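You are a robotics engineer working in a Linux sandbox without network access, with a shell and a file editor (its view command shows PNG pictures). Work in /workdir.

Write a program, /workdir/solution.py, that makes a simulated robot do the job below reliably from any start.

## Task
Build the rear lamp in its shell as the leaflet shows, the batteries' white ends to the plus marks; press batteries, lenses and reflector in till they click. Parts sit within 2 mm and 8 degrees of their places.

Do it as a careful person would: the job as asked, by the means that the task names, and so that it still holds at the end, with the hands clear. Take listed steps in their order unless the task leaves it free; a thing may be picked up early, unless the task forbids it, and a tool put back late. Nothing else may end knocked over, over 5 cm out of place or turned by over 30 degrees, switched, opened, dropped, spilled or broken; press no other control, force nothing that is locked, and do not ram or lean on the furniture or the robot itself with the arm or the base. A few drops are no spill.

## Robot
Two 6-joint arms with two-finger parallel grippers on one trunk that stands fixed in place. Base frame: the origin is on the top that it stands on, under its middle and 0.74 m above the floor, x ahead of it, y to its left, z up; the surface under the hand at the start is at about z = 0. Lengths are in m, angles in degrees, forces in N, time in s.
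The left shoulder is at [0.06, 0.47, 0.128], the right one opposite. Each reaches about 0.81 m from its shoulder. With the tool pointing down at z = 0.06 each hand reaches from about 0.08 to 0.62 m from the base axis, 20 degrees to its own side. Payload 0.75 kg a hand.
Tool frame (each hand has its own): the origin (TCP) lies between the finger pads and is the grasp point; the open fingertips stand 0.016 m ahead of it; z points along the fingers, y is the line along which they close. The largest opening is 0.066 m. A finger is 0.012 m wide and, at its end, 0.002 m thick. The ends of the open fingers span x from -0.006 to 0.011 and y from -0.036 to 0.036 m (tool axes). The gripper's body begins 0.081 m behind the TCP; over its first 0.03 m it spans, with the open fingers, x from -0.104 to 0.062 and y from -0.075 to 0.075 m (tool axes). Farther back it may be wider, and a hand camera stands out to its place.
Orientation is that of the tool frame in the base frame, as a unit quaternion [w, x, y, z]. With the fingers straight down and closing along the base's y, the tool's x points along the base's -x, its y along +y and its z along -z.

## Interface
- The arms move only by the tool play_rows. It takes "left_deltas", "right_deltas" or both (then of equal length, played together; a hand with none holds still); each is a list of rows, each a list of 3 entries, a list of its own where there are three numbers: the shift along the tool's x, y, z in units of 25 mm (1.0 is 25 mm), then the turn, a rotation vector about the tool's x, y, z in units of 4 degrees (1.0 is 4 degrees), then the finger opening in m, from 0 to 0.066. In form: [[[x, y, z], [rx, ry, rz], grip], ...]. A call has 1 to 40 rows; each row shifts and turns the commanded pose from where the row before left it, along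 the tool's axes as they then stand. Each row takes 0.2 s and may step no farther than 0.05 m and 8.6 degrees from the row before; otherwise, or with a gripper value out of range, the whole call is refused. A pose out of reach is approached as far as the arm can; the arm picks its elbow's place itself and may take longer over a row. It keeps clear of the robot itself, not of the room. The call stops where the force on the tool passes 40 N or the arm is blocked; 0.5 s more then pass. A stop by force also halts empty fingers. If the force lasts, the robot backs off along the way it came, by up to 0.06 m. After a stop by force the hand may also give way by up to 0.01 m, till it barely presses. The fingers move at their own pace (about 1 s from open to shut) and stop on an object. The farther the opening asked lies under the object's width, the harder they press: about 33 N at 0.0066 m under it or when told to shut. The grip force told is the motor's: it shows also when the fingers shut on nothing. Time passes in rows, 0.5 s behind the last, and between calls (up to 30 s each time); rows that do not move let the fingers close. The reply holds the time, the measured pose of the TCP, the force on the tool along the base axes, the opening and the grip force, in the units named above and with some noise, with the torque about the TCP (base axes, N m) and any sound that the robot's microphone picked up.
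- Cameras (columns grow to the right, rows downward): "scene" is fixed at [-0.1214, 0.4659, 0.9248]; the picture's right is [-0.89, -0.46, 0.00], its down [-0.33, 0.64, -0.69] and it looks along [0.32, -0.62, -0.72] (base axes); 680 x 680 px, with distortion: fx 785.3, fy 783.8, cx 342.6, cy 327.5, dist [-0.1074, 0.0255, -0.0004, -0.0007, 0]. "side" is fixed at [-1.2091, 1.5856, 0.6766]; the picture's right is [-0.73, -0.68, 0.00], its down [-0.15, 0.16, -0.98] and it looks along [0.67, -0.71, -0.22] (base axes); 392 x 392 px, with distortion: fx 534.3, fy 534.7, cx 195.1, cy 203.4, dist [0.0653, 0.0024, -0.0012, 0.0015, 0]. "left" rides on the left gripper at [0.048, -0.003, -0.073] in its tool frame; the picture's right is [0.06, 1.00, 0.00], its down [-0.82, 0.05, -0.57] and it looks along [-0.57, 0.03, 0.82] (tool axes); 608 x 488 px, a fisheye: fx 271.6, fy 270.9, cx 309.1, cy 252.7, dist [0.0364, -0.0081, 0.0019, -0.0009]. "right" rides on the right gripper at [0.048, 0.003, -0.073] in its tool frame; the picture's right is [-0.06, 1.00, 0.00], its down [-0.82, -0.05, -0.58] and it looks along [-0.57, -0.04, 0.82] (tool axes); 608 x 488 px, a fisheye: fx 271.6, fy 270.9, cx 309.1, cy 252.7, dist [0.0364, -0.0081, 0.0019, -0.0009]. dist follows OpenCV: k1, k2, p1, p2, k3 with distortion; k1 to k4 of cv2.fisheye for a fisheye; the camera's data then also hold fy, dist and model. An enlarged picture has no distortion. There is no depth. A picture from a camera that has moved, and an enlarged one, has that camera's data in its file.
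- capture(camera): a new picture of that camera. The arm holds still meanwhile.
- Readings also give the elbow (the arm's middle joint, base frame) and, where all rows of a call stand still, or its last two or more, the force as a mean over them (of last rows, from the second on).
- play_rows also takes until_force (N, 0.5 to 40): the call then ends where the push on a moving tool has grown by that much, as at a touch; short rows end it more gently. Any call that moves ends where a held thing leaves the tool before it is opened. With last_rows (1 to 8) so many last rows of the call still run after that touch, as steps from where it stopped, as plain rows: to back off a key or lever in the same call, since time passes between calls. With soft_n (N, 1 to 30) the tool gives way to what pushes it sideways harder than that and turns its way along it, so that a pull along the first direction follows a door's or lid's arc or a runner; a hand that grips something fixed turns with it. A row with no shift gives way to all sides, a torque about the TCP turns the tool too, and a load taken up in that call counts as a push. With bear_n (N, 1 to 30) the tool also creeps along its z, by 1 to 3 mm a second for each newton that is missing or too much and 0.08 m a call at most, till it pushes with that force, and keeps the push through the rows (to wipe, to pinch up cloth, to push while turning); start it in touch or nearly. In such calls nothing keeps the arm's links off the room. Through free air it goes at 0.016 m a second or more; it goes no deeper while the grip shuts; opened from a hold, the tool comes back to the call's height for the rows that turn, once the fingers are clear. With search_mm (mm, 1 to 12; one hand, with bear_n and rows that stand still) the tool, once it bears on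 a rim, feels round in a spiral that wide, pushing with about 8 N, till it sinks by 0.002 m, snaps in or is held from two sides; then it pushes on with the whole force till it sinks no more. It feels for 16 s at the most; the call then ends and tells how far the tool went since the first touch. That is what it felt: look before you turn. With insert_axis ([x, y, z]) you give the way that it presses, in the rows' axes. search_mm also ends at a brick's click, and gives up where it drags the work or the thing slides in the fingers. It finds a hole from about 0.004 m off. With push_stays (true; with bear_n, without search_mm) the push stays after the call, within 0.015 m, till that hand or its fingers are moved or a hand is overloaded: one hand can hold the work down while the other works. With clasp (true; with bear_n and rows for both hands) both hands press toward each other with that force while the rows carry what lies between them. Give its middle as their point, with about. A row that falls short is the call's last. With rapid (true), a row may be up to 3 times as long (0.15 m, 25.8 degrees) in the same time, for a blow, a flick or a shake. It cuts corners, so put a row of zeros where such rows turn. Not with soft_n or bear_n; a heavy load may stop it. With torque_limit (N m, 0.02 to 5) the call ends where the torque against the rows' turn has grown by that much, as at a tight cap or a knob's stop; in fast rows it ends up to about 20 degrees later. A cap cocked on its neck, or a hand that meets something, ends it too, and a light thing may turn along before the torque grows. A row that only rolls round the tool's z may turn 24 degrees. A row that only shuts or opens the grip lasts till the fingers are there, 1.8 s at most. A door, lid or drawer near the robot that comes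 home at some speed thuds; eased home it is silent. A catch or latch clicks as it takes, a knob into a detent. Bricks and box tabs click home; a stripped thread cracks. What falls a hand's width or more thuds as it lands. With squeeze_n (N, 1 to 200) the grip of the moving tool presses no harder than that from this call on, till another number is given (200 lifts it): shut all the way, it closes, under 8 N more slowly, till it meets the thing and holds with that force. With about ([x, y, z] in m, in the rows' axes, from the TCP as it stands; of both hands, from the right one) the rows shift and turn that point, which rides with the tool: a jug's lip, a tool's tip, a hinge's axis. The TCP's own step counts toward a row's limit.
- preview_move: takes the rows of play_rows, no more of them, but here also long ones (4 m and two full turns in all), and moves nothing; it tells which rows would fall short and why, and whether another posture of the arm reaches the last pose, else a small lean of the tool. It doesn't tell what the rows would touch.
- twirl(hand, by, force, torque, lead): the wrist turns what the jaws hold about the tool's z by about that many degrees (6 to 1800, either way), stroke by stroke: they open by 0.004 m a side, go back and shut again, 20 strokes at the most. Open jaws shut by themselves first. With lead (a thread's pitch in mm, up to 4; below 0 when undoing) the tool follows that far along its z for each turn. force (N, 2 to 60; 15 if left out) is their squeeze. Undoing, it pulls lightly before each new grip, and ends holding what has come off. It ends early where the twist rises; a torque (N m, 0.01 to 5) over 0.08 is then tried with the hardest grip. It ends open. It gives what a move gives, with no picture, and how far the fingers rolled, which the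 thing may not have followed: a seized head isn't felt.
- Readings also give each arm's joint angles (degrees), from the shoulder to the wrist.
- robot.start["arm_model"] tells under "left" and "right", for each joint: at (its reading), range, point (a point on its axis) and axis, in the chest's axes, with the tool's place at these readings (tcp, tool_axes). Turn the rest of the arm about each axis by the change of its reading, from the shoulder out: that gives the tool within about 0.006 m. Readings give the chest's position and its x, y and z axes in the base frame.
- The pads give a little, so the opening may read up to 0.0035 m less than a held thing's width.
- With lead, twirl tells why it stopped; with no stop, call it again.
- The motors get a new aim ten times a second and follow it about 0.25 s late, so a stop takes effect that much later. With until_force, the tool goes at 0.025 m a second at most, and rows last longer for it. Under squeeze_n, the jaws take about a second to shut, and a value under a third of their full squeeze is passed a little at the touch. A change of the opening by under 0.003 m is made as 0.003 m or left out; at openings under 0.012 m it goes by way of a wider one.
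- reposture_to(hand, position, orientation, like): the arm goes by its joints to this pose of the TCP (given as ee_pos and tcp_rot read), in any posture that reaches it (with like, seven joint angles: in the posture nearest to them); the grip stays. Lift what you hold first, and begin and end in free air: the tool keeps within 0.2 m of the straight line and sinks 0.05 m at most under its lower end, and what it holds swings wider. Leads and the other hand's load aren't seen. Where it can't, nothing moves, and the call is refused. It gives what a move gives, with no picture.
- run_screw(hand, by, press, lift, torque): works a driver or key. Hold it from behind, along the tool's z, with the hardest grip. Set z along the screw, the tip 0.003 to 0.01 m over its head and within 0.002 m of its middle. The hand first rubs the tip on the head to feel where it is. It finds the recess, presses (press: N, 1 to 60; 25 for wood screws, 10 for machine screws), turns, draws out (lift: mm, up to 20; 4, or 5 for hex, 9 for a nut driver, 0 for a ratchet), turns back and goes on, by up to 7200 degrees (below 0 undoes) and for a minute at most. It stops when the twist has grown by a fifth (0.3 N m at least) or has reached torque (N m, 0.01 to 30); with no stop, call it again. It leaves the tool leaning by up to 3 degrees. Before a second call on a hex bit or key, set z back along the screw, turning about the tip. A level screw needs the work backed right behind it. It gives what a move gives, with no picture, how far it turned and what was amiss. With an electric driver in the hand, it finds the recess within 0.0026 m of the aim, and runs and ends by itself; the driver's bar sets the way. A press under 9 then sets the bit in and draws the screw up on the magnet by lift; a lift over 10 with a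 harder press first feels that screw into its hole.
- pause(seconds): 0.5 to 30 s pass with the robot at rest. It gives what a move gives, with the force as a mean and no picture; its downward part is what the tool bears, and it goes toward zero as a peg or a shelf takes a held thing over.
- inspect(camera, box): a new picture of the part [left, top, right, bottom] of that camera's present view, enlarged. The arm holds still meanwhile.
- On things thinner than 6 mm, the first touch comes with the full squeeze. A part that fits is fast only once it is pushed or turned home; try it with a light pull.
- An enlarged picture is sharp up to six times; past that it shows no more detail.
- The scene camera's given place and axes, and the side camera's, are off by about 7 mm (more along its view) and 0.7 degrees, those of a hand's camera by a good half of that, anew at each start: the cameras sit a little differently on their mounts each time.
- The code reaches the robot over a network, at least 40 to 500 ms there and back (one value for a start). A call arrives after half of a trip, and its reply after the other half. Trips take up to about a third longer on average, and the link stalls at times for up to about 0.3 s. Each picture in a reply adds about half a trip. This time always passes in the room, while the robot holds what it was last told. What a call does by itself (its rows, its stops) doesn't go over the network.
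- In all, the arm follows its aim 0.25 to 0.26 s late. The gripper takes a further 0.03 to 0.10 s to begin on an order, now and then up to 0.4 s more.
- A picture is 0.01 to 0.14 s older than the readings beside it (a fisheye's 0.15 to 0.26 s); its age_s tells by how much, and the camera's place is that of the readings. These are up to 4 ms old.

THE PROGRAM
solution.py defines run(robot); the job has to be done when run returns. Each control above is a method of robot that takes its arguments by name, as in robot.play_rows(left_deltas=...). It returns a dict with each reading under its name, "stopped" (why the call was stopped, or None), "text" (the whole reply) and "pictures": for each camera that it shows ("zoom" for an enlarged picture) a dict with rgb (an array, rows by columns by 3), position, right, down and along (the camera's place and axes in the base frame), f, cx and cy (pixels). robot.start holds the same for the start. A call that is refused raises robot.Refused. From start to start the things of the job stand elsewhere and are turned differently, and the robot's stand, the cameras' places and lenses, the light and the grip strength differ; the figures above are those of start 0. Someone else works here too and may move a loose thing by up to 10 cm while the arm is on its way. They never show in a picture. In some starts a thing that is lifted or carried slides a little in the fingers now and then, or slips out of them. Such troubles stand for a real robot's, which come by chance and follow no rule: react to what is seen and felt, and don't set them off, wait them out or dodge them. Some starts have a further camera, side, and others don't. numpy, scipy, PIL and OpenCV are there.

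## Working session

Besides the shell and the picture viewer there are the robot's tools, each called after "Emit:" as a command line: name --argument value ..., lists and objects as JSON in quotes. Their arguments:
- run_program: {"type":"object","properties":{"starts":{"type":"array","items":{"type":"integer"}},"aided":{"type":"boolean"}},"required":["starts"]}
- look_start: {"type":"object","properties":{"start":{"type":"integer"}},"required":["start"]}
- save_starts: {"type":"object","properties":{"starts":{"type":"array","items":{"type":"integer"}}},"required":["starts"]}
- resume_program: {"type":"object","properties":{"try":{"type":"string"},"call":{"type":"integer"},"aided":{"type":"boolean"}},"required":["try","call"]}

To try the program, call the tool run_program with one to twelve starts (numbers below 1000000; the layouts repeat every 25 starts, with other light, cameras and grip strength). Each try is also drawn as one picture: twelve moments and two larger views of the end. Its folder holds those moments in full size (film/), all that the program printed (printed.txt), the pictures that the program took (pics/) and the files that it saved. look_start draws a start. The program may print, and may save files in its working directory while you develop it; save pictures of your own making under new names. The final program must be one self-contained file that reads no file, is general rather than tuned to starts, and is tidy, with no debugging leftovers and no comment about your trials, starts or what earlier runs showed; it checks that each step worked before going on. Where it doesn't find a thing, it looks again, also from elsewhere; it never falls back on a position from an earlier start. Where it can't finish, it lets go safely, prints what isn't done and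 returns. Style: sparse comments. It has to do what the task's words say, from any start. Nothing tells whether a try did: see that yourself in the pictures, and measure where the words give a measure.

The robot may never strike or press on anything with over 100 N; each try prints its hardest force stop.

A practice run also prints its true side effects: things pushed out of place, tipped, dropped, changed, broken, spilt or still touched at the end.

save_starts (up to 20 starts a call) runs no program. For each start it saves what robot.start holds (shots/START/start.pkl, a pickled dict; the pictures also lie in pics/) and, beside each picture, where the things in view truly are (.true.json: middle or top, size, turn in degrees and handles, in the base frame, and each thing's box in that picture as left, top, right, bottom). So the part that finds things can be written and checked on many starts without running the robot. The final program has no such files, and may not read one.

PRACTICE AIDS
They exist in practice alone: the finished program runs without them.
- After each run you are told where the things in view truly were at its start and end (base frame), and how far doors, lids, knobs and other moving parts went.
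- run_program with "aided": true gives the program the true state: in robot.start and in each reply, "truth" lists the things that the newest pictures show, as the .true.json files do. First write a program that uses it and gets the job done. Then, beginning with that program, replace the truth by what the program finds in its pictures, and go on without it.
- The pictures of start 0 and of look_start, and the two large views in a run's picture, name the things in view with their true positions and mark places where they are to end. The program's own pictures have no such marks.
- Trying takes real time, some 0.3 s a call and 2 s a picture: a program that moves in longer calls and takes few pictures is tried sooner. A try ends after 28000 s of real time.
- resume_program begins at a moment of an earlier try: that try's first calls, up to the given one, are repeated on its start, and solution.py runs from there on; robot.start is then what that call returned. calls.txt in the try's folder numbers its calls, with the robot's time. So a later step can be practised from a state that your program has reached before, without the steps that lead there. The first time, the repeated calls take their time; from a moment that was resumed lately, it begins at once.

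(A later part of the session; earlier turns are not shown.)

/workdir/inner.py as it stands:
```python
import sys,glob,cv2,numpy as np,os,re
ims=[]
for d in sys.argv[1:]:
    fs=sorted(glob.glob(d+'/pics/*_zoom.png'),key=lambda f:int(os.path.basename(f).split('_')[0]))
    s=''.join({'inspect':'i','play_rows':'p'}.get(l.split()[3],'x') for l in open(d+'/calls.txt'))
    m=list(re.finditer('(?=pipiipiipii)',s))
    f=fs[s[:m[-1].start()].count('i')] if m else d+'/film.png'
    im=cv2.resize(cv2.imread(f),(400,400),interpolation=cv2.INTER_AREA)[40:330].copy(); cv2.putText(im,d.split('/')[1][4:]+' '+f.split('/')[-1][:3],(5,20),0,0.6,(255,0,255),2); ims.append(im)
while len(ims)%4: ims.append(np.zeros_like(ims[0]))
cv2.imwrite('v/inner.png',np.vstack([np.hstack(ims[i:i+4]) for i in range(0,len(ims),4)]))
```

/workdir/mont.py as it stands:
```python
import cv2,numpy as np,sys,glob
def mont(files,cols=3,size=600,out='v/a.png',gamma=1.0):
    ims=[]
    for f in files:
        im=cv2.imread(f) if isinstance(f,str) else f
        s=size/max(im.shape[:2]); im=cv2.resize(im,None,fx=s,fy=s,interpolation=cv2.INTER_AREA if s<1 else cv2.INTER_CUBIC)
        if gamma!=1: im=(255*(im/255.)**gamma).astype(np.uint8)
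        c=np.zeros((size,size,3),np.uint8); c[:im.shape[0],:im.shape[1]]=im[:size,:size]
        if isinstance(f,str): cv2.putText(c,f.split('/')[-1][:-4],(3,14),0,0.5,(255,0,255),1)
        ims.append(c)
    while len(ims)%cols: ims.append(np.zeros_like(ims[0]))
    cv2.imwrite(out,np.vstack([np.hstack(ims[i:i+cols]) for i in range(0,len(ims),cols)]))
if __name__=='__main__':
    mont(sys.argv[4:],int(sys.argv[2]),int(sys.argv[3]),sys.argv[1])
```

View /workdir/v/inner.png

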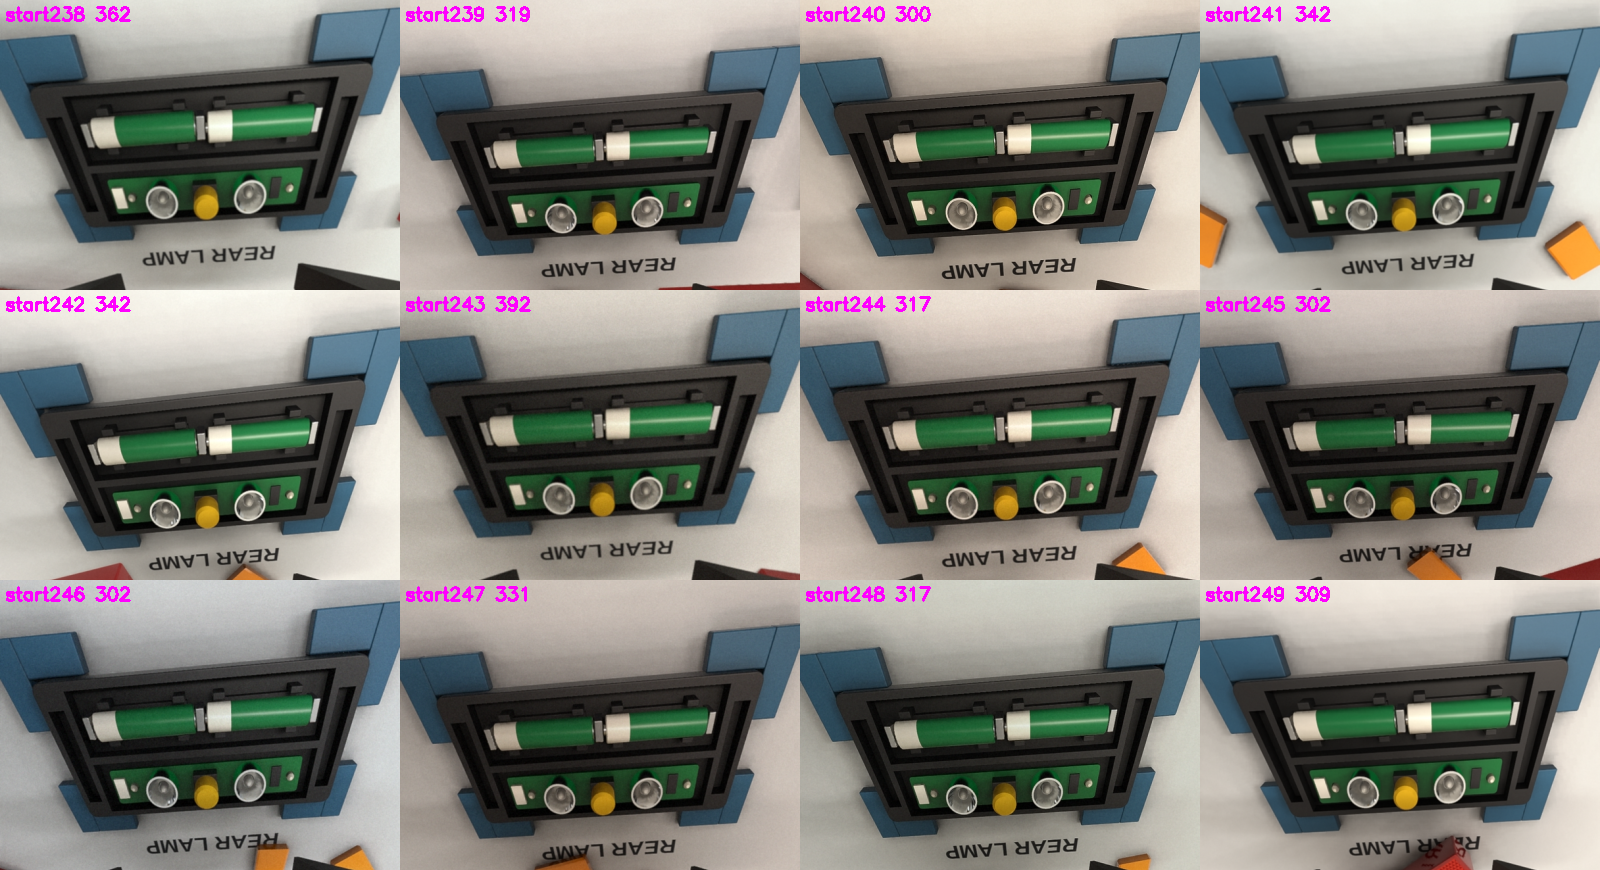

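Emit:
run_program --starts '[250,251,252,253,254,255,256,257,259,260,261,262]'

```text
start 250: the program ran to its end; ended at 849 s after 513 calls; force stops 0; side effects: none; picture: runs/081_start250/film.png
truly, at the start (base frame, m): circuit board middle [0.253, -0.012, 0.013], turned -26.0 degrees; mirror cup middle [0.438, -0.322, 0.009], turned 26.0 degrees; mirror cup middle [0.179, -0.326, 0.005], turned 88.0 degrees; lamp button middle [0.076, -0.182, 0.006], turned -29.0 degrees; battery middle [0.219, -0.313, 0.009], turned -84.0 degrees; side lens middle [0.474, -0.04, 0.006], turned 0.0 degrees; battery middle [0.353, -0.329, 0.009], turned -89.0 degrees; side lens middle [0.298, -0.357, 0.007], turned -84.0 degrees; lamp lens middle [0.385, -0.08, 0.015], turned -17.0 degrees; reflector middle [0.146, -0.24, 0.011], turned -67.0 degrees; new jockey wheel middle [0.238, 0.355, 0.015], turned -90.0 degrees; cage plate middle [0.44, 0.222, 0.014], turned -90.0 degrees; new jockey wheel middle [0.238, 0.27, 0.015], turned -90.0 degrees; lamp shell middle [0.33, -0.21, 0.012], turned -90.0 degrees; leaflet middle [0.629, 0.25, 0.133], turned -90.0 degrees; thumb nut middle [0.277, 0.188, 0.013], turned -90.0 degrees
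truly, at the end (base frame, m): circuit board middle [0.344, -0.21, 0.018], turned -90.0 degrees; mirror cup middle [0.344, -0.188, 0.019], turned -34.0 degrees; mirror cup middle [0.344, -0.232, 0.019], turned -60.0 degrees; lamp button middle [0.344, -0.21, 0.027], turned -120.0 degrees; battery middle [0.317, -0.234, 0.016], turned -90.0 degrees; side lens middle [0.331, -0.271, 0.018], turned -90.0 degrees; battery middle [0.317, -0.185, 0.016], turned -90.0 degrees; side lens middle [0.331, -0.148, 0.018], turned 90.0 degrees; lamp lens middle [0.344, -0.209, 0.018], turned 90.0 degrees; reflector middle [0.317, -0.209, 0.018], turned 90.0 degrees; lamp shell middle [0.331, -0.209, 0.012], turned -90.0 degrees; new jockey wheel middle [0.238, 0.355, 0.015], turned -90.0 degrees; cage plate middle [0.44, 0.222, 0.014], turned -90.0 degrees; new jockey wheel middle [0.238, 0.27, 0.015], turned -90.0 degrees; leaflet middle [0.629, 0.25, 0.133], turned -90.0 degrees; leaflet middle [0.619, -0.235, 0.133], turned -94.0 degrees
The rear lamp is built.

start 251: the program ran to its end; ended at 859 s after 527 calls; force stops 0; side effects: none; picture: runs/081_start251/film.png
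truly, at the start (base frame, m): circuit board middle [0.189, -0.067, 0.01], turned -119.0 degrees; mirror cup middle [0.458, -0.401, 0.009], turned 3.0 degrees; mirror cup middle [0.389, -0.329, 0.009], turned 46.0 degrees; lamp button middle [0.367, -0.384, 0.01], turned 140.0 degrees; battery middle [0.334, -0.344, 0.009], turned -82.0 degrees; side lens middle [0.36, 0.001, 0.006], turned 90.0 degrees; battery middle [0.249, -0.269, 0.009], turned -81.0 degrees; side lens middle [0.264, -0.064, 0.007], turned 0.0 degrees; lamp lens middle [0.19, -0.161, 0.015], turned -168.0 degrees; reflector middle [0.3, -0.459, 0.013], turned 100.0 degrees; lamp shell middle [0.33, -0.21, 0.012], turned -90.0 degrees; new jockey wheel middle [0.238, 0.355, 0.015], turned -90.0 degrees; leaflet middle [0.613, -0.245, 0.133], turned -95.0 degrees; cage plate middle [0.44, 0.222, 0.014], turned -90.0 degrees; new jockey wheel middle [0.238, 0.27, 0.015], turned -90.0 degrees; leaflet middle [0.629, 0.25, 0.133], turned -90.0 degrees
truly, at the end (base frame, m): circuit board middle [0.344, -0.21, 0.018], turned -90.0 degrees; mirror cup middle [0.344, -0.232, 0.019], turned 77.0 degrees; mirror cup middle [0.344, -0.188, 0.019], turned -30.0 degrees; lamp button middle [0.344, -0.21, 0.027], turned 79.0 degrees; battery middle [0.317, -0.234, 0.017], turned -90.0 degrees; side lens middle [0.33, -0.148, 0.018], turned 90.0 degrees; battery middle [0.317, -0.185, 0.017], turned -90.0 degrees; side lens middle [0.33, -0.271, 0.018], turned -90.0 degrees; lamp lens middle [0.344, -0.21, 0.018], turned -90.0 degrees; reflector middle [0.317, -0.21, 0.018], turned -90.0 degrees; lamp shell middle [0.33, -0.21, 0.012], turned -90.0 degrees; new jockey wheel middle [0.238, 0.355,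 0.015], turned -90.0 degrees; cage plate middle [0.44, 0.222, 0.014], turned -90.0 degrees; new jockey wheel middle [0.238, 0.27, 0.015], turned -90.0 degrees; leaflet middle [0.613, -0.245, 0.133], turned -95.0 degrees; leaflet middle [0.629, 0.25, 0.133], turned -90.0 degrees
Trying again: something is in the way of the fingers.
The rear lamp is built.

start 252: the program ran to its end; ended at 1010 s after 556 calls; force stops 0; side effects: none; picture: runs/081_start252/film.png
truly, at the start (base frame, m): circuit board middle [0.082, -0.211, 0.006], turned 137.0 degrees; mirror cup middle [0.443, -0.344, 0.009], turned -110.0 degrees; mirror cup middle [0.283, -0.39, 0.009], turned 85.0 degrees; lamp button middle [0.26, -0.136, 0.01], turned -77.0 degrees; battery middle [0.218, -0.355, 0.014], turned -90.0 degrees; side lens middle [0.254, -0.024, 0.007], turned -104.0 degrees; battery middle [0.373, -0.366, 0.009], turned -92.0 degrees; side lens middle [0.418, -0.226, 0.007], turned 38.0 degrees; lamp lens middle [0.128, -0.045, 0.011], turned 144.0 degrees; reflector middle [0.413, -0.091, 0.015], turned 117.0 degrees; new jockey wheel middle [0.238, 0.355, 0.015], turned -90.0 degrees; cage plate middle [0.44, 0.222, 0.014], turned -90.0 degrees; new jockey wheel middle [0.238, 0.27, 0.015], turned -90.0 degrees; folded orange t-shirt middle [0.122, -0.713, 0.052], turned -180.0 degrees; leaflet middle [0.629, 0.25, 0.133], turned -90.0 degrees; folded orange t-shirt middle [0.122, -0.72, 0.031], turned -179.0 degrees
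truly, at the end (base frame, m): lamp button middle [0.345, -0.21, 0.027], turned 133.0 degrees; battery middle [0.317, -0.185, 0.017], turned -90.0 degrees; side lens middle [0.331, -0.148, 0.018], turned 90.0 degrees; side lens middle [0.331, -0.271, 0.018], turned -90.0 degrees; lamp lens middle [0.344, -0.21, 0.018], turned -90.0 degrees; reflector middle [0.317, -0.21, 0.018], turned -90.0 degrees; lamp shell middle [0.331, -0.21, 0.012], turned -90.0 degrees; new jockey wheel middle [0.238, 0.355, 0.015], turned -90.0 degrees; leaflet middle [0.603, -0.259, 0.133], turned -97.0 degrees; cage plate middle [0.44, 0.222, 0.014], turned -90.0 degrees; new jockey wheel middle [0.238, 0.27, 0.015], turned -90.0 degrees; leaflet middle [0.629, 0.25, 0.133], turned -90.0 degrees; thumb nut middle [0.277, 0.188, 0.013], turned -90.0 degrees; sixteen-tooth cog middle [0.168, 0.71, 0.021], turned -90.0 degrees; thumb nut middle [0.222, 0.188, 0.013], turned -90.0 degrees; worn jockey wheel middle [0.47, 0.115, 0.003], turned -90.0 degrees
The rear lamp is built.

start 253: the program ran to its end; ended at 1278 s after 642 calls; force stops 0; side effects: none; picture: runs/081_start253/film.png
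truly, at the start (base frame, m): circuit board middle [0.217, -0.177, 0.01], turned 11.0 degrees; mirror cup middle [0.272, -0.503, 0.005], turned -94.0 degrees; mirror cup middle [0.14, -0.242, 0.005], turned 170.0 degrees; lamp button middle [0.176, -0.027, 0.006], turned 91.0 degrees; battery middle [0.218, -0.355, 0.014], turned -90.0 degrees; side lens middle [0.096, -0.131, 0.003], turned -174.0 degrees; battery middle [0.257, -0.247, 0.009], turned -119.0 degrees; side lens middle [0.245, -0.119, 0.007], turned -3.0 degrees; lamp lens middle [0.431, 0.021, 0.016], turned -139.0 degrees; reflector middle [0.38, -0.41, 0.015], turned -63.0 degrees; new jockey wheel middle [0.238, 0.355, 0.015], turned -90.0 degrees; lamp shell middle [0.33, -0.21, 0.012], turned -90.0 degrees; cage plate middle [0.44, 0.222, 0.014], turned -90.0 degrees; new jockey wheel middle [0.238, 0.27, 0.015], turned -90.0 degrees; leaflet middle [0.605, -0.225, 0.133], turned -87.0 degrees; leaflet middle [0.629, 0.25, 0.133], turned -90.0 degrees
truly, at the end (base frame, m): circuit board middle [0.344, -0.21, 0.018], turned -90.0 degrees; mirror cup middle [0.345, -0.188, 0.019], turned 26.0 degrees; mirror cup middle [0.344, -0.231, 0.019], turned -146.0 degrees; lamp button middle [0.344, -0.21, 0.027], turned 99.0 degrees; battery middle [0.317, -0.185, 0.017], turned -90.0 degrees; side lens middle [0.33, -0.148, 0.018], turned 90.0 degrees; battery middle [0.317, -0.234, 0.016], turned -90.0 degrees; side lens middle [0.33, -0.271, 0.018], turned -90.0 degrees; lamp lens middle [0.344, -0.21, 0.018], turned 90.0 degrees; reflector middle [0.317, -0.21, 0.018], turned -90.0 degrees; lamp shell middle [0.33, -0.21, 0.012], turned -90.0 degrees; new jockey wheel middle [0.238, 0.355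, 0.015], turned -90.0 degrees; cage plate middle [0.44, 0.222, 0.014], turned -90.0 degrees; new jockey wheel middle [0.238, 0.27, 0.015], turned -90.0 degrees; leaflet middle [0.605, -0.225, 0.133], turned -87.0 degrees; leaflet middle [0.629, 0.25, 0.133], turned -90.0 degrees
The rear lamp is built.

start 254: the program ran to its end; ended at 1012 s after 565 calls; force stops 0; side effects: none; picture: runs/081_start254/film.png
truly, at the start (base frame, m): circuit board middle [0.232, -0.092, 0.018], turned 78.0 degrees; mirror cup middle [0.128, -0.049, 0.005], turned -144.0 degrees; mirror cup middle [0.136, -0.097, 0.005], turned 41.0 degrees; lamp button middle [0.414, -0.373, 0.01], turned -170.0 degrees; battery middle [0.22, -0.287, 0.009], turned -99.0 degrees; side lens middle [0.428, -0.178, 0.007], turned -60.0 degrees; battery middle [0.262, -0.355, 0.014], turned -90.0 degrees; side lens middle [0.419, -0.319, 0.007], turned 28.0 degrees; lamp lens middle [0.393, -0.033, 0.015], turned 40.0 degrees; reflector middle [0.345, -0.376, 0.015], turned 58.0 degrees; new jockey wheel middle [0.238, 0.355, 0.015], turned -90.0 degrees; cage plate middle [0.44, 0.222, 0.014], turned -90.0 degrees; new jockey wheel middle [0.238, 0.27, 0.015], turned -90.0 degrees; leaflet middle [0.629, 0.25, 0.133], turned -90.0 degrees; folded orange t-shirt middle [0.122, -0.713, 0.052], turned -180.0 degrees; folded orange t-shirt middle [0.122, -0.72, 0.031], turned -179.0 degrees
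truly, at the end (base frame, m): circuit board middle [0.344, -0.21, 0.018], turned -90.0 degrees; mirror cup middle [0.344, -0.231, 0.019], turned 65.0 degrees; mirror cup middle [0.344, -0.187, 0.019], turned 114.0 degrees; lamp button middle [0.344, -0.21, 0.027], turned 54.0 degrees; battery middle [0.317, -0.234, 0.016], turned -90.0 degrees; side lens middle [0.331, -0.271, 0.018], turned -90.0 degrees; battery middle [0.317, -0.185, 0.017], turned -90.0 degrees; side lens middle [0.331, -0.148, 0.018], turned 90.0 degrees; lamp lens middle [0.344, -0.209, 0.018], turned 90.0 degrees; reflector middle [0.317, -0.209, 0.018], turned 90.0 degrees; lamp shell middle [0.331, -0.209, 0.012], turned -90.0 degrees; new jockey wheel middle [0.238, 0.355, 0.015], turned -90.0 degrees; leaflet middle [0.607, -0.235, 0.133], turned -86.0 degrees; cage plate middle [0.44, 0.222, 0.014], turned -90.0 degrees; new jockey wheel middle [0.238, 0.27, 0.015], turned -90.0 degrees; leaflet middle [0.629, 0.25, 0.133], turned -90.0 degrees
Trying again: the fingers missed the button.
The rear lamp is built.

start 255: the program ran to its end; ended at 911 s after 554 calls; force stops 0; side effects: none; picture: runs/081_start255/film.png
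truly, at the start (base frame, m): circuit board middle [0.229, -0.167, 0.01], turned -24.0 degrees; mirror cup middle [0.135, -0.376, 0.005], turned 42.0 degrees; mirror cup middle [0.355, -0.359, 0.009], turned 85.0 degrees; lamp button middle [0.425, -0.157, 0.01], turned 107.0 degrees; battery middle [0.239, -0.281, 0.009], turned -68.0 degrees; side lens middle [0.094, -0.117, 0.003], turned 32.0 degrees; battery middle [0.279, -0.346, 0.009], turned -88.0 degrees; side lens middle [0.4, -0.33, 0.007], turned 157.0 degrees; lamp lens middle [0.373, -0.044, 0.015], turned -53.0 degrees; reflector middle [0.394, -0.442, 0.014], turned 56.0 degrees; new jockey wheel middle [0.238, 0.355, 0.015], turned -90.0 degrees; cage plate middle [0.44, 0.222, 0.014], turned -90.0 degrees; new jockey wheel middle [0.238, 0.27, 0.015], turned -90.0 degrees; leaflet middle [0.629, 0.25, 0.133], turned -90.0 degrees; lamp shell middle [0.33, -0.21, 0.012], turned -90.0 degrees; leaflet middle [0.61, -0.261, 0.133], turned -91.0 degrees
truly, at the end (base frame, m): circuit board middle [0.344, -0.21, 0.018], turned -90.0 degrees; mirror cup middle [0.344, -0.188, 0.019], turned 55.0 degrees; lamp button middle [0.344, -0.209, 0.027], turned 62.0 degrees; battery middle [0.317, -0.185, 0.016], turned -90.0 degrees; side lens middle [0.331, -0.148, 0.018], turned 90.0 degrees; battery middle [0.317, -0.234, 0.016], turned -90.0 degrees; side lens middle [0.33, -0.271, 0.018], turned -90.0 degrees; lamp lens middle [0.344, -0.21, 0.018], turned -90.0 degrees; reflector middle [0.317, -0.21, 0.018], turned 90.0 degrees; lamp shell middle [0.33, -0.21, 0.012], turned -90.0 degrees; new jockey wheel middle [0.238, 0.355, 0.015], turned -90.0 degrees; leaflet middle [0.61, -0.261, 0.133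], turned -91.0 degrees; cage plate middle [0.44, 0.222, 0.014], turned -90.0 degrees; new jockey wheel middle [0.238, 0.27, 0.015], turned -90.0 degrees; leaflet middle [0.629, 0.25, 0.133], turned -90.0 degrees; thumb nut middle [0.277, 0.188, 0.013], turned -90.0 degrees
The rear lamp is built.

start 256: the program ran to its end; ended at 981 s after 578 calls; force stops 0; side effects: none; picture: runs/081_start256/film.png
truly, at the start (base frame, m): circuit board middle [0.205, -0.034, 0.01], turned 38.0 degrees; mirror cup middle [0.391, -0.229, 0.009], turned -144.0 degrees; mirror cup middle [0.122, -0.089, 0.005], turned 42.0 degrees; lamp button middle [0.245, -0.325, 0.01], turned -89.0 degrees; battery middle [0.219, -0.364, 0.014], turned -90.0 degrees; side lens middle [0.259, -0.256, 0.007], turned 61.0 degrees; battery middle [0.315, -0.363, 0.009], turned -113.0 degrees; side lens middle [0.261, -0.187, 0.007], turned 42.0 degrees; lamp lens middle [0.419, -0.131, 0.015], turned -95.0 degrees; reflector middle [0.051, -0.275, 0.011], turned 97.0 degrees; new jockey wheel middle [0.238, 0.355, 0.015], turned -90.0 degrees; lamp shell middle [0.33, -0.21, 0.012], turned -90.0 degrees; cage plate middle [0.44, 0.222, 0.014], turned -90.0 degrees; new jockey wheel middle [0.238, 0.27, 0.015], turned -90.0 degrees; leaflet middle [0.629, 0.25, 0.133], turned -90.0 degrees; leaflet middle [0.586, -0.268, 0.133], turned -89.0 degrees
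truly, at the end (base frame, m): circuit board middle [0.344, -0.21, 0.018], turned -90.0 degrees; mirror cup middle [0.344, -0.231, 0.019], turned 126.0 degrees; mirror cup middle [0.344, -0.188, 0.019], turned 117.0 degrees; lamp button middle [0.344, -0.21, 0.027], turned 167.0 degrees; battery middle [0.316, -0.186, 0.017], turned -90.0 degrees; side lens middle [0.33, -0.148, 0.018], turned 91.0 degrees; battery middle [0.317, -0.235, 0.016], turned -90.0 degrees; side lens middle [0.331, -0.271, 0.018], turned -90.0 degrees; lamp lens middle [0.344, -0.21, 0.018], turned -90.0 degrees; reflector middle [0.316, -0.21, 0.018], turned -90.0 degrees; lamp shell middle [0.33, -0.21, 0.012], turned -90.0 degrees; leaflet middle [0.586, -0.268, 0.133], turned -89.0 degrees; new jockey wheel middle [0.238, 0.355, 0.015], turned -90.0 degrees; cage plate middle [0.44, 0.222, 0.014], turned -90.0 degrees; leaflet middle [0.629, 0.25, 0.133], turned -90.0 degrees; new jockey wheel middle [0.238, 0.27, 0.015], turned -90.0 degrees
The rear lamp is built.

start 257: the program ran to its end; ended at 819 s after 498 calls; force stops 0; side effects: none; picture: runs/081_start257/film.png
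truly, at the start (base frame, m): circuit board middle [0.387, -0.064, 0.01], turned -7.0 degrees; mirror cup middle [0.38, -0.106, 0.009], turned 36.0 degrees; mirror cup middle [0.348, -0.389, 0.009], turned 172.0 degrees; lamp button middle [0.399, -0.14, 0.01], turned 58.0 degrees; battery middle [0.218, -0.355, 0.014], turned -90.0 degrees; side lens middle [0.369, -0.332, 0.007], turned 118.0 degrees; battery middle [0.25, -0.243, 0.009], turned -55.0 degrees; side lens middle [0.202, -0.157, 0.007], turned -151.0 degrees; lamp lens middle [0.078, -0.189, 0.011], turned 107.0 degrees; reflector middle [0.44, -0.24, 0.015], turned 52.0 degrees; lamp shell middle [0.33, -0.21, 0.012], turned -90.0 degrees; new jockey wheel middle [0.238, 0.355, 0.015], turned -90.0 degrees; cage plate middle [0.44, 0.222, 0.014], turned -90.0 degrees; new jockey wheel middle [0.238, 0.27, 0.015], turned -90.0 degrees; leaflet middle [0.629, 0.25, 0.133], turned -90.0 degrees; thumb nut middle [0.277, 0.188, 0.013], turned -90.0 degrees
truly, at the end (base frame, m): circuit board middle [0.344, -0.209, 0.018], turned -90.0 degrees; mirror cup middle [0.344, -0.231, 0.019], turned 142.0 degrees; lamp button middle [0.344, -0.209, 0.027], turned -2.0 degrees; side lens middle [0.331, -0.271, 0.018], turned -90.0 degrees; side lens middle [0.33, -0.148, 0.018], turned 90.0 degrees; lamp lens middle [0.344, -0.21, 0.018], turned 90.0 degrees; reflector middle [0.316, -0.21, 0.018], turned 90.0 degrees; lamp shell middle [0.33, -0.21, 0.012], turned -90.0 degrees; new jockey wheel middle [0.238, 0.355, 0.015], turned -90.0 degrees; cage plate middle [0.44, 0.222, 0.014], turned -90.0 degrees; new jockey wheel middle [0.238, 0.27, 0.015], turned -90.0 degrees; leaflet middle [0.629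, 0.25, 0.133], turned -90.0 degrees; leaflet middle [0.633, -0.221, 0.133], turned -89.0 degrees; thumb nut middle [0.277, 0.188, 0.013], turned -90.0 degrees; sixteen-tooth cog middle [0.168, 0.71, 0.021], turned -90.0 degrees; thumb nut middle [0.222, 0.188, 0.013], turned -90.0 degrees
The rear lamp is built.

start 259: the program ran to its end; ended at 1237 s after 499 calls; force stops 0; side effects: none; picture: runs/081_start259/film.png
truly, at the start (base frame, m): circuit board middle [0.328, -0.042, 0.016], turned 18.0 degrees; mirror cup middle [0.231, -0.223, 0.009], turned 35.0 degrees; mirror cup middle [0.139, -0.028, 0.005], turned 45.0 degrees; lamp button middle [0.158, -0.191, 0.006], turned 143.0 degrees; battery middle [0.238, -0.288, 0.009], turned -71.0 degrees; side lens middle [0.403, -0.125, 0.007], turned -151.0 degrees; battery middle [0.277, -0.369, 0.009], turned -82.0 degrees; side lens middle [0.123, -0.112, 0.003], turned -107.0 degrees; lamp lens middle [0.086, -0.235, 0.011], turned 81.0 degrees; reflector middle [0.41, -0.462, 0.013], turned 85.0 degrees; new jockey wheel middle [0.238, 0.355, 0.015], turned -90.0 degrees; cage plate middle [0.44, 0.222, 0.014], turned -90.0 degrees; new jockey wheel middle [0.238, 0.27, 0.015], turned -90.0 degrees; leaflet middle [0.629, 0.25, 0.133], turned -90.0 degrees; lamp shell middle [0.33, -0.21, 0.012], turned -90.0 degrees; folded orange t-shirt middle [0.122, -0.713, 0.052], turned -180.0 degrees
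truly, at the end (base frame, m): circuit board middle [0.344, -0.21, 0.018], turned -90.0 degrees; mirror cup middle [0.345, -0.188, 0.019], turned 5.0 degrees; mirror cup middle [0.344, -0.232, 0.019], turned 29.0 degrees; lamp button middle [0.345, -0.21, 0.027], turned 6.0 degrees; battery middle [0.293, -0.218, 0.009], turned -81.0 degrees; side lens middle [0.403, -0.125, 0.007], turned -151.0 degrees; battery middle [0.317, -0.234, 0.017], turned -90.0 degrees; side lens middle [0.123, -0.112, 0.003], turned -107.0 degrees; lamp lens middle [0.086, -0.235, 0.011], turned 81.0 degrees; reflector middle [0.41, -0.462, 0.013], turned 85.0 degrees; lamp shell middle [0.33, -0.21, 0.012], turned -90.0 degrees; new jockey wheel middle [0.238, 0.355, 0.015], turned -90.0 degrees; leaflet middle [0.616, -0.218, 0.133], turned -92.0 degrees; cage plate middle [0.44, 0.222, 0.014], turned -90.0 degrees; new jockey wheel middle [0.238, 0.27, 0.015], turned -90.0 degrees; leaflet middle [0.629, 0.25, 0.133], turned -90.0 degrees
Trying again: something is in the way of the fingers.
Trying again: something is in the way of the fingers.
Trying again: something is in the way of the fingers.
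Trying again: something is in the way of the fingers.
Trying again: something is in the way of the fingers.
Trying again: something is in the way of the fingers.
Trying again: something is in the way of the fingers.
Trying again: something is in the way of the fingers.
Trying again: something is in the way of the fingers.
Trying again: something is in the way of the fingers.
Stopped: the battery cannot be fitted. Not fitted: battery, lamp lens, reflector, side lens, side lens.

start 260: the program ran to its end; ended at 1201 s after 642 calls; force stops 0; side effects: none; picture: runs/081_start260/film.png
truly, at the start (base frame, m): circuit board middle [0.12, -0.191, 0.006], turned 111.0 degrees; mirror cup middle [0.271, -0.29, 0.009], turned 74.0 degrees; mirror cup middle [0.395, 0.027, 0.005], turned -149.0 degrees; lamp button middle [0.083, -0.117, 0.006], turned -107.0 degrees; battery middle [0.235, -0.329, 0.009], turned -91.0 degrees; side lens middle [0.431, -0.218, 0.007], turned 21.0 degrees; battery middle [0.262, -0.355, 0.014], turned -90.0 degrees; side lens middle [0.429, -0.069, 0.007], turned -76.0 degrees; lamp lens middle [0.26, -0.208, 0.015], turned -77.0 degrees; reflector middle [0.371, -0.384, 0.015], turned -51.0 degrees; lamp shell middle [0.33, -0.21, 0.012], turned -90.0 degrees; new jockey wheel middle [0.238, 0.355, 0.015], turned -90.0 degrees; leaflet middle [0.598, -0.296, 0.133], turned -93.0 degrees; cage plate middle [0.44, 0.222, 0.014], turned -90.0 degrees; new jockey wheel middle [0.238, 0.27, 0.015], turned -90.0 degrees; leaflet middle [0.629, 0.25, 0.133], turned -90.0 degrees
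truly, at the end (base frame, m): circuit board middle [0.345, -0.209, 0.018], turned -90.0 degrees; mirror cup middle [0.345, -0.187, 0.019], turned -30.0 degrees; mirror cup middle [0.345, -0.231, 0.019], turned -120.0 degrees; lamp button middle [0.345, -0.209, 0.027], turned -165.0 degrees; battery middle [0.317, -0.185, 0.016], turned -90.0 degrees; side lens middle [0.331, -0.271, 0.018], turned -90.0 degrees; battery middle [0.317, -0.234, 0.016], turned -90.0 degrees; side lens middle [0.331, -0.148, 0.018], turned 90.0 degrees; lamp lens middle [0.344, -0.209, 0.018], turned -90.0 degrees; reflector middle [0.317, -0.209, 0.018], turned -90.0 degrees; lamp shell middle [0.331, -0.209, 0.012], turned -90.0 degrees; leaflet middle [0.598, -0.296, 0.133], turned -93.0 degrees; new jockey wheel middle [0.238, 0.355, 0.015], turned -90.0 degrees; cage plate middle [0.44, 0.222, 0.014], turned -90.0 degrees; new jockey wheel middle [0.238, 0.27, 0.015], turned -90.0 degrees; leaflet middle [0.629, 0.25, 0.133], turned -90.0 degrees
The rear lamp is built.

start 261: the program ran to its end; ended at 983 s after 533 calls; force stops 0; side effects: none; picture: runs/081_start261/film.png
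truly, at the start (base frame, m): circuit board middle [0.101, -0.308, 0.006], turned 118.0 degrees; mirror cup middle [0.409, -0.039, 0.009], turned -9.0 degrees; mirror cup middle [0.314, -0.103, 0.009], turned 57.0 degrees; lamp button middle [0.243, -0.235, 0.01], turned 99.0 degrees; battery middle [0.314, -0.333, 0.009], turned -89.0 degrees; side lens middle [0.397, -0.276, 0.007], turned 21.0 degrees; battery middle [0.281, -0.367, 0.009], turned -100.0 degrees; side lens middle [0.37, -0.07, 0.007], turned 14.0 degrees; lamp lens middle [0.118, -0.086, 0.011], turned 152.0 degrees; reflector middle [0.334, -0.448, 0.014], turned -88.0 degrees; lamp shell middle [0.33, -0.21, 0.012], turned -90.0 degrees; new jockey wheel middle [0.238, 0.355, 0.015], turned -90.0 degrees; cage plate middle [0.44, 0.222, 0.014], turned -90.0 degrees; new jockey wheel middle [0.238, 0.27, 0.015], turned -90.0 degrees; leaflet middle [0.629, 0.25, 0.133], turned -90.0 degrees; thumb nut middle [0.277, 0.188, 0.013], turned -90.0 degrees
truly, at the end (base frame, m): circuit board middle [0.344, -0.209, 0.018], turned -90.0 degrees; mirror cup middle [0.344, -0.187, 0.019], turned 142.0 degrees; lamp button middle [0.345, -0.209, 0.027], turned 130.0 degrees; side lens middle [0.331, -0.148, 0.018], turned 90.0 degrees; side lens middle [0.331, -0.271, 0.018], turned -90.0 degrees; lamp lens middle [0.344, -0.209, 0.018], turned -90.0 degrees; reflector middle [0.317, -0.209, 0.018], turned -90.0 degrees; lamp shell middle [0.331, -0.209, 0.012], turned -90.0 degrees; new jockey wheel middle [0.238, 0.355, 0.015], turned -90.0 degrees; cage plate middle [0.44, 0.222, 0.014], turned -90.0 degrees; new jockey wheel middle [0.238, 0.27, 0.015], turned -90.0 degrees; leaflet middle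 [0.629, 0.25, 0.133], turned -90.0 degrees; leaflet middle [0.595, -0.203, 0.133], turned -91.0 degrees; thumb nut middle [0.277, 0.188, 0.013], turned -90.0 degrees; sixteen-tooth cog middle [0.168, 0.71, 0.021], turned -90.0 degrees; thumb nut middle [0.222, 0.188, 0.013], turned -90.0 degrees
The rear lamp is built.

start 262: the program ran to its end; ended at 830 s after 486 calls; force stops 0; side effects: none; picture: runs/081_start262/film.png
truly, at the start (base frame, m): circuit board middle [0.125, -0.085, 0.006], turned -61.0 degrees; mirror cup middle [0.359, -0.06, 0.009], turned -65.0 degrees; mirror cup middle [0.244, -0.187, 0.009], turned 83.0 degrees; lamp button middle [0.354, -0.134, 0.01], turned 161.0 degrees; battery middle [0.232, -0.297, 0.009], turned -59.0 degrees; side lens middle [0.416, -0.401, 0.007], turned 71.0 degrees; battery middle [0.222, -0.364, 0.009], turned -98.0 degrees; side lens middle [0.415, -0.201, 0.007], turned 97.0 degrees; lamp lens middle [0.116, -0.29, 0.011], turned 152.0 degrees; reflector middle [0.431, -0.054, 0.015], turned 128.0 degrees; lamp shell middle [0.33, -0.26, 0.012], turned -90.0 degrees; new jockey wheel middle [0.238, 0.305, 0.015], turned -90.0 degrees; sixteen-tooth cog middle [0.168, 0.66, 0.021], turned -90.0 degrees; new jockey wheel middle [0.238, 0.22, 0.015], turned -90.0 degrees; leaflet middle [0.629, 0.2, 0.133], turned -90.0 degrees; leaflet middle [0.62, -0.267, 0.133], turned -88.0 degrees
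truly, at the end (base frame, m): circuit board middle [0.344, -0.26, 0.018], turned -90.0 degrees; mirror cup middle [0.345, -0.238, 0.019], turned 87.0 degrees; mirror cup middle [0.345, -0.282, 0.019], turned 156.0 degrees; lamp button middle [0.344, -0.26, 0.027], turned -153.0 degrees; side lens middle [0.331, -0.198, 0.018], turned 90.0 degrees; battery middle [0.317, -0.235, 0.017], turned -90.0 degrees; side lens middle [0.331, -0.321, 0.018], turned -90.0 degrees; lamp lens middle [0.344, -0.259, 0.018], turned 90.0 degrees; reflector middle [0.317, -0.259, 0.018], turned -90.0 degrees; lamp shell middle [0.331, -0.259, 0.012], turned -90.0 degrees; leaflet middle [0.62, -0.267, 0.133], turned -88.0 degrees; new jockey wheel middle [0.238, 0.305, 0.015], turned -90.0 degrees; sixteen-tooth cog middle [0.168, 0.66, 0.021], turned -90.0 degrees; new jockey wheel middle [0.238, 0.22, 0.015], turned -90.0 degrees; leaflet middle [0.629, 0.2, 0.133], turned -90.0 degrees; cage plate middle [0.44, 0.172, 0.014], turned -90.0 degrees
The rear lamp is built.
```

```bash
cd /workdir; python3 inner.py runs/081_start*
```

```text
(no output)
```

View /workdir/v/inner.png

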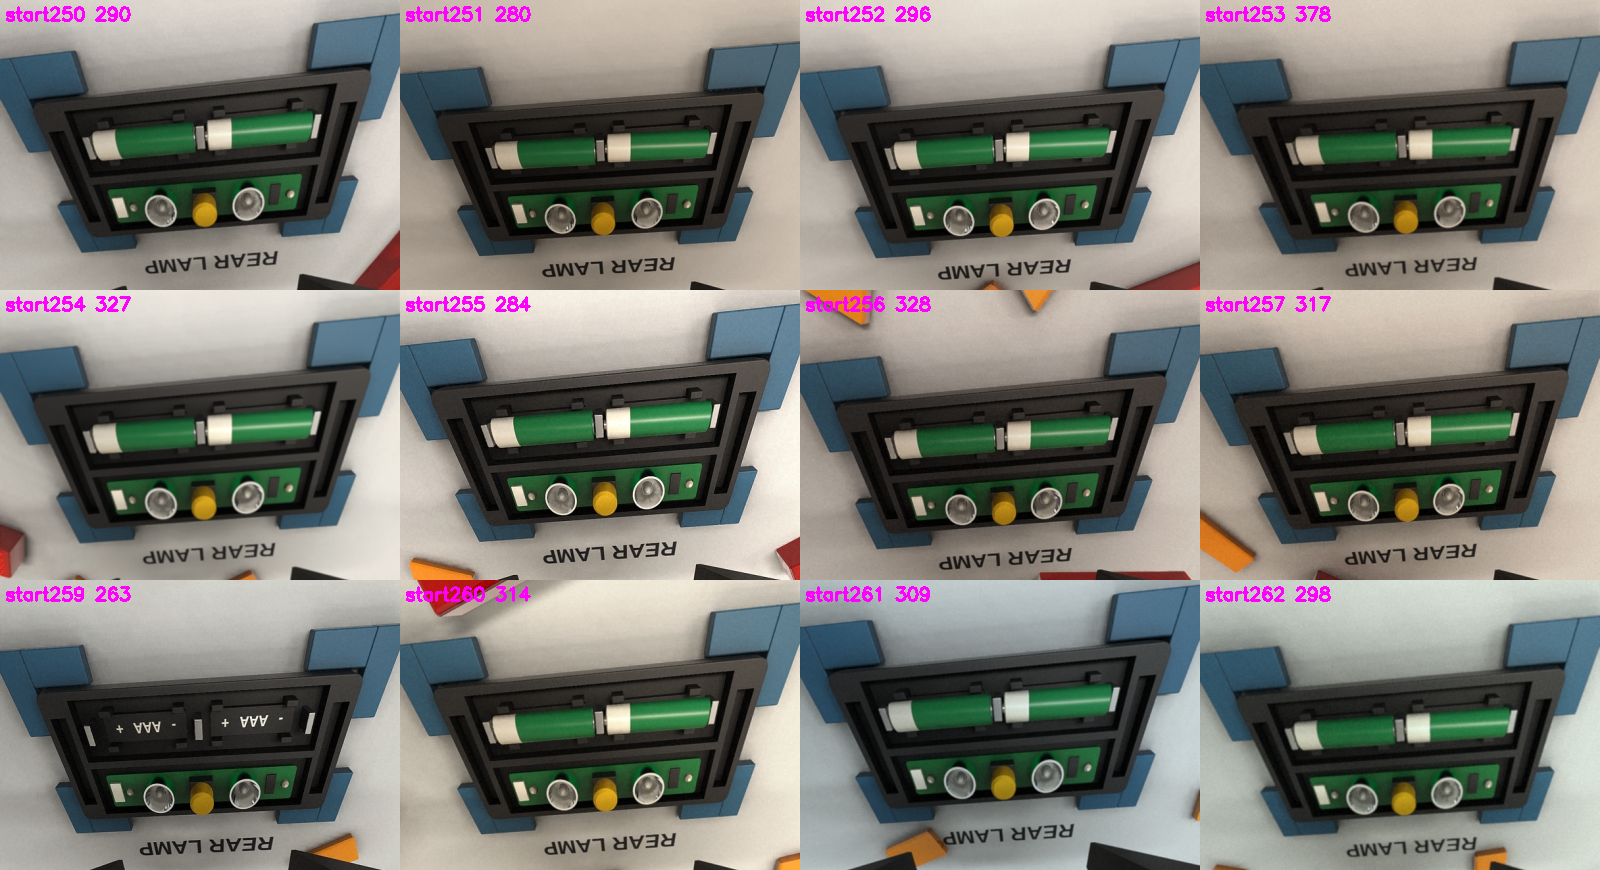

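```bash
cd /workdir; P=runs/081_start259/pics; ls $P | grep png | sort -n | awk -F_ '$1>262' | tr '\n' ' ' | sed 's/_zoom.png//g'; echo; F=$(ls $P/*.png | sort | awk -F/ '{split($4,a,"_"); if (a[1]>262) print}' | head -24); python3 mont.py v/a.png 6 270 $F
```

```text
263 265 266 268 269 271 272 274 276 279 288 290 291 296 297 312 314 317 320 322 324 326 328 331 333 335 337 339 341 344 347 349 353 362 364 367 369 371 375 384 387 389 391 394 402 404 407 409 411 415 425 427 430 432 434 438 446 448 451 453 455 460 467 469 472 474 477 482 491 494 496 498 504 512 514 517 519 521 525 532 535 537 539 543 
```

View /workdir/v/a.png

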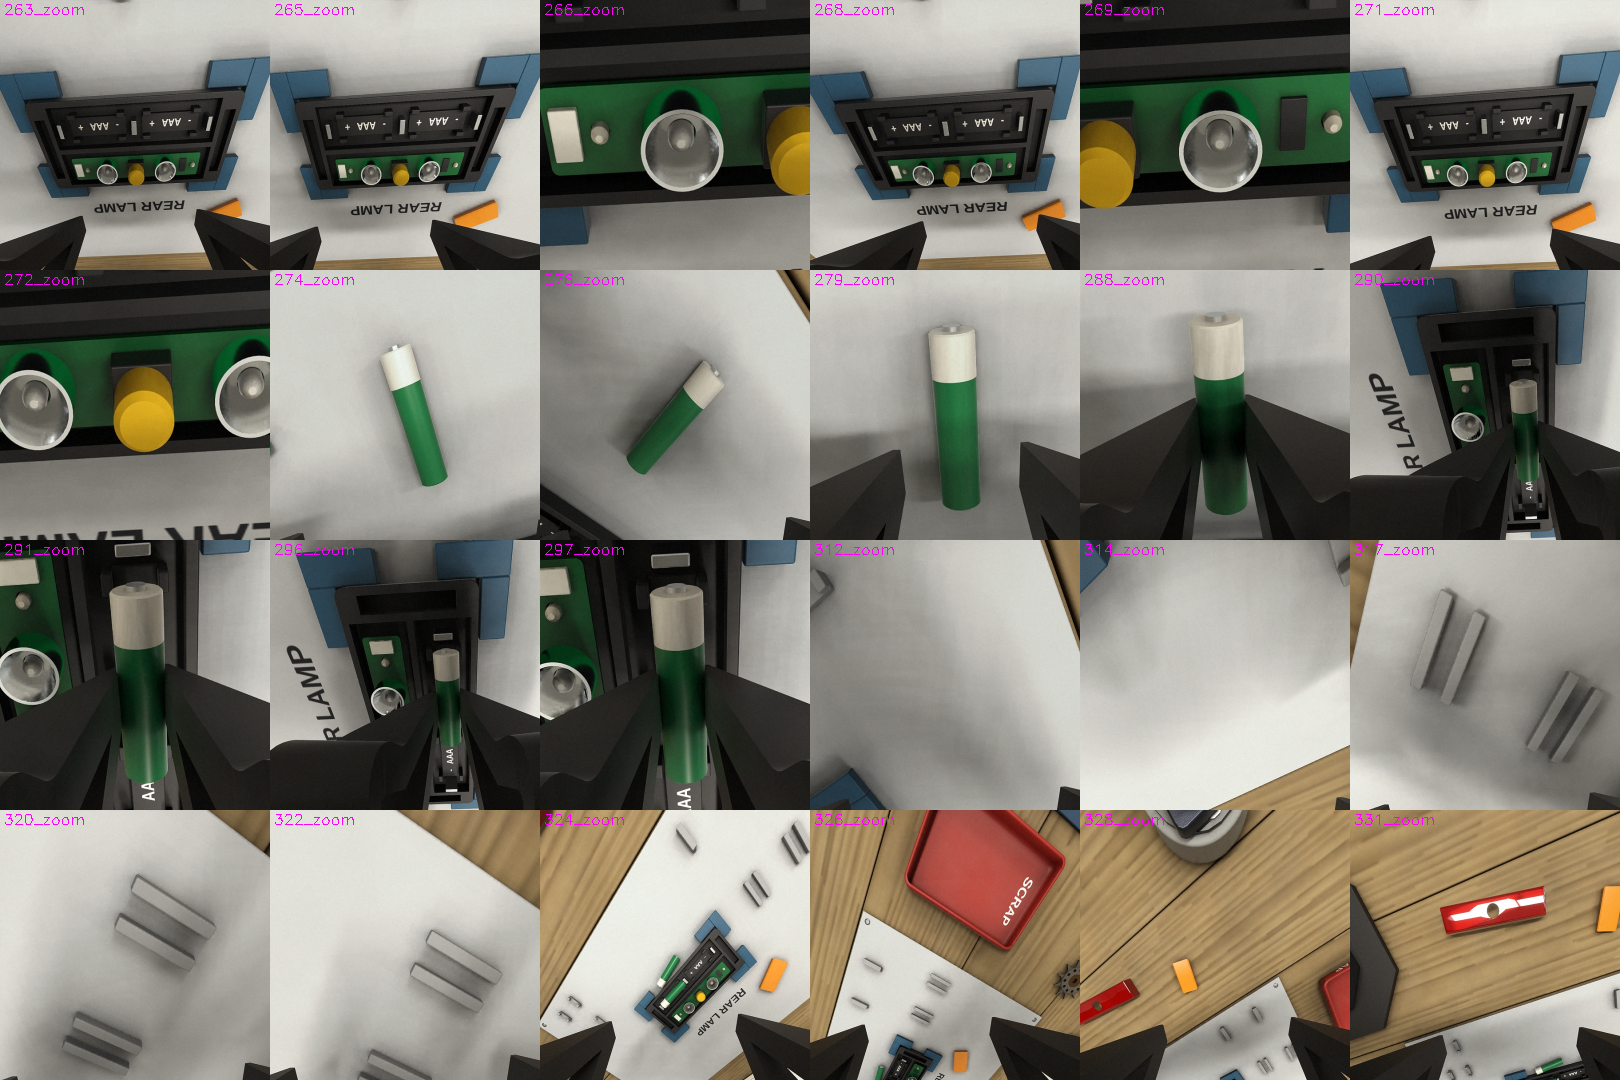

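```bash
cd /workdir; P=runs/081_start259/pics; F=$(ls $P/*.png | sort | awk -F/ '{split($4,a,"_"); if (a[1]>340) print}' | head -54 | awk 'NR<=30'); python3 mont.py v/a.png 6 270 $F
```

```text
(no output)
```

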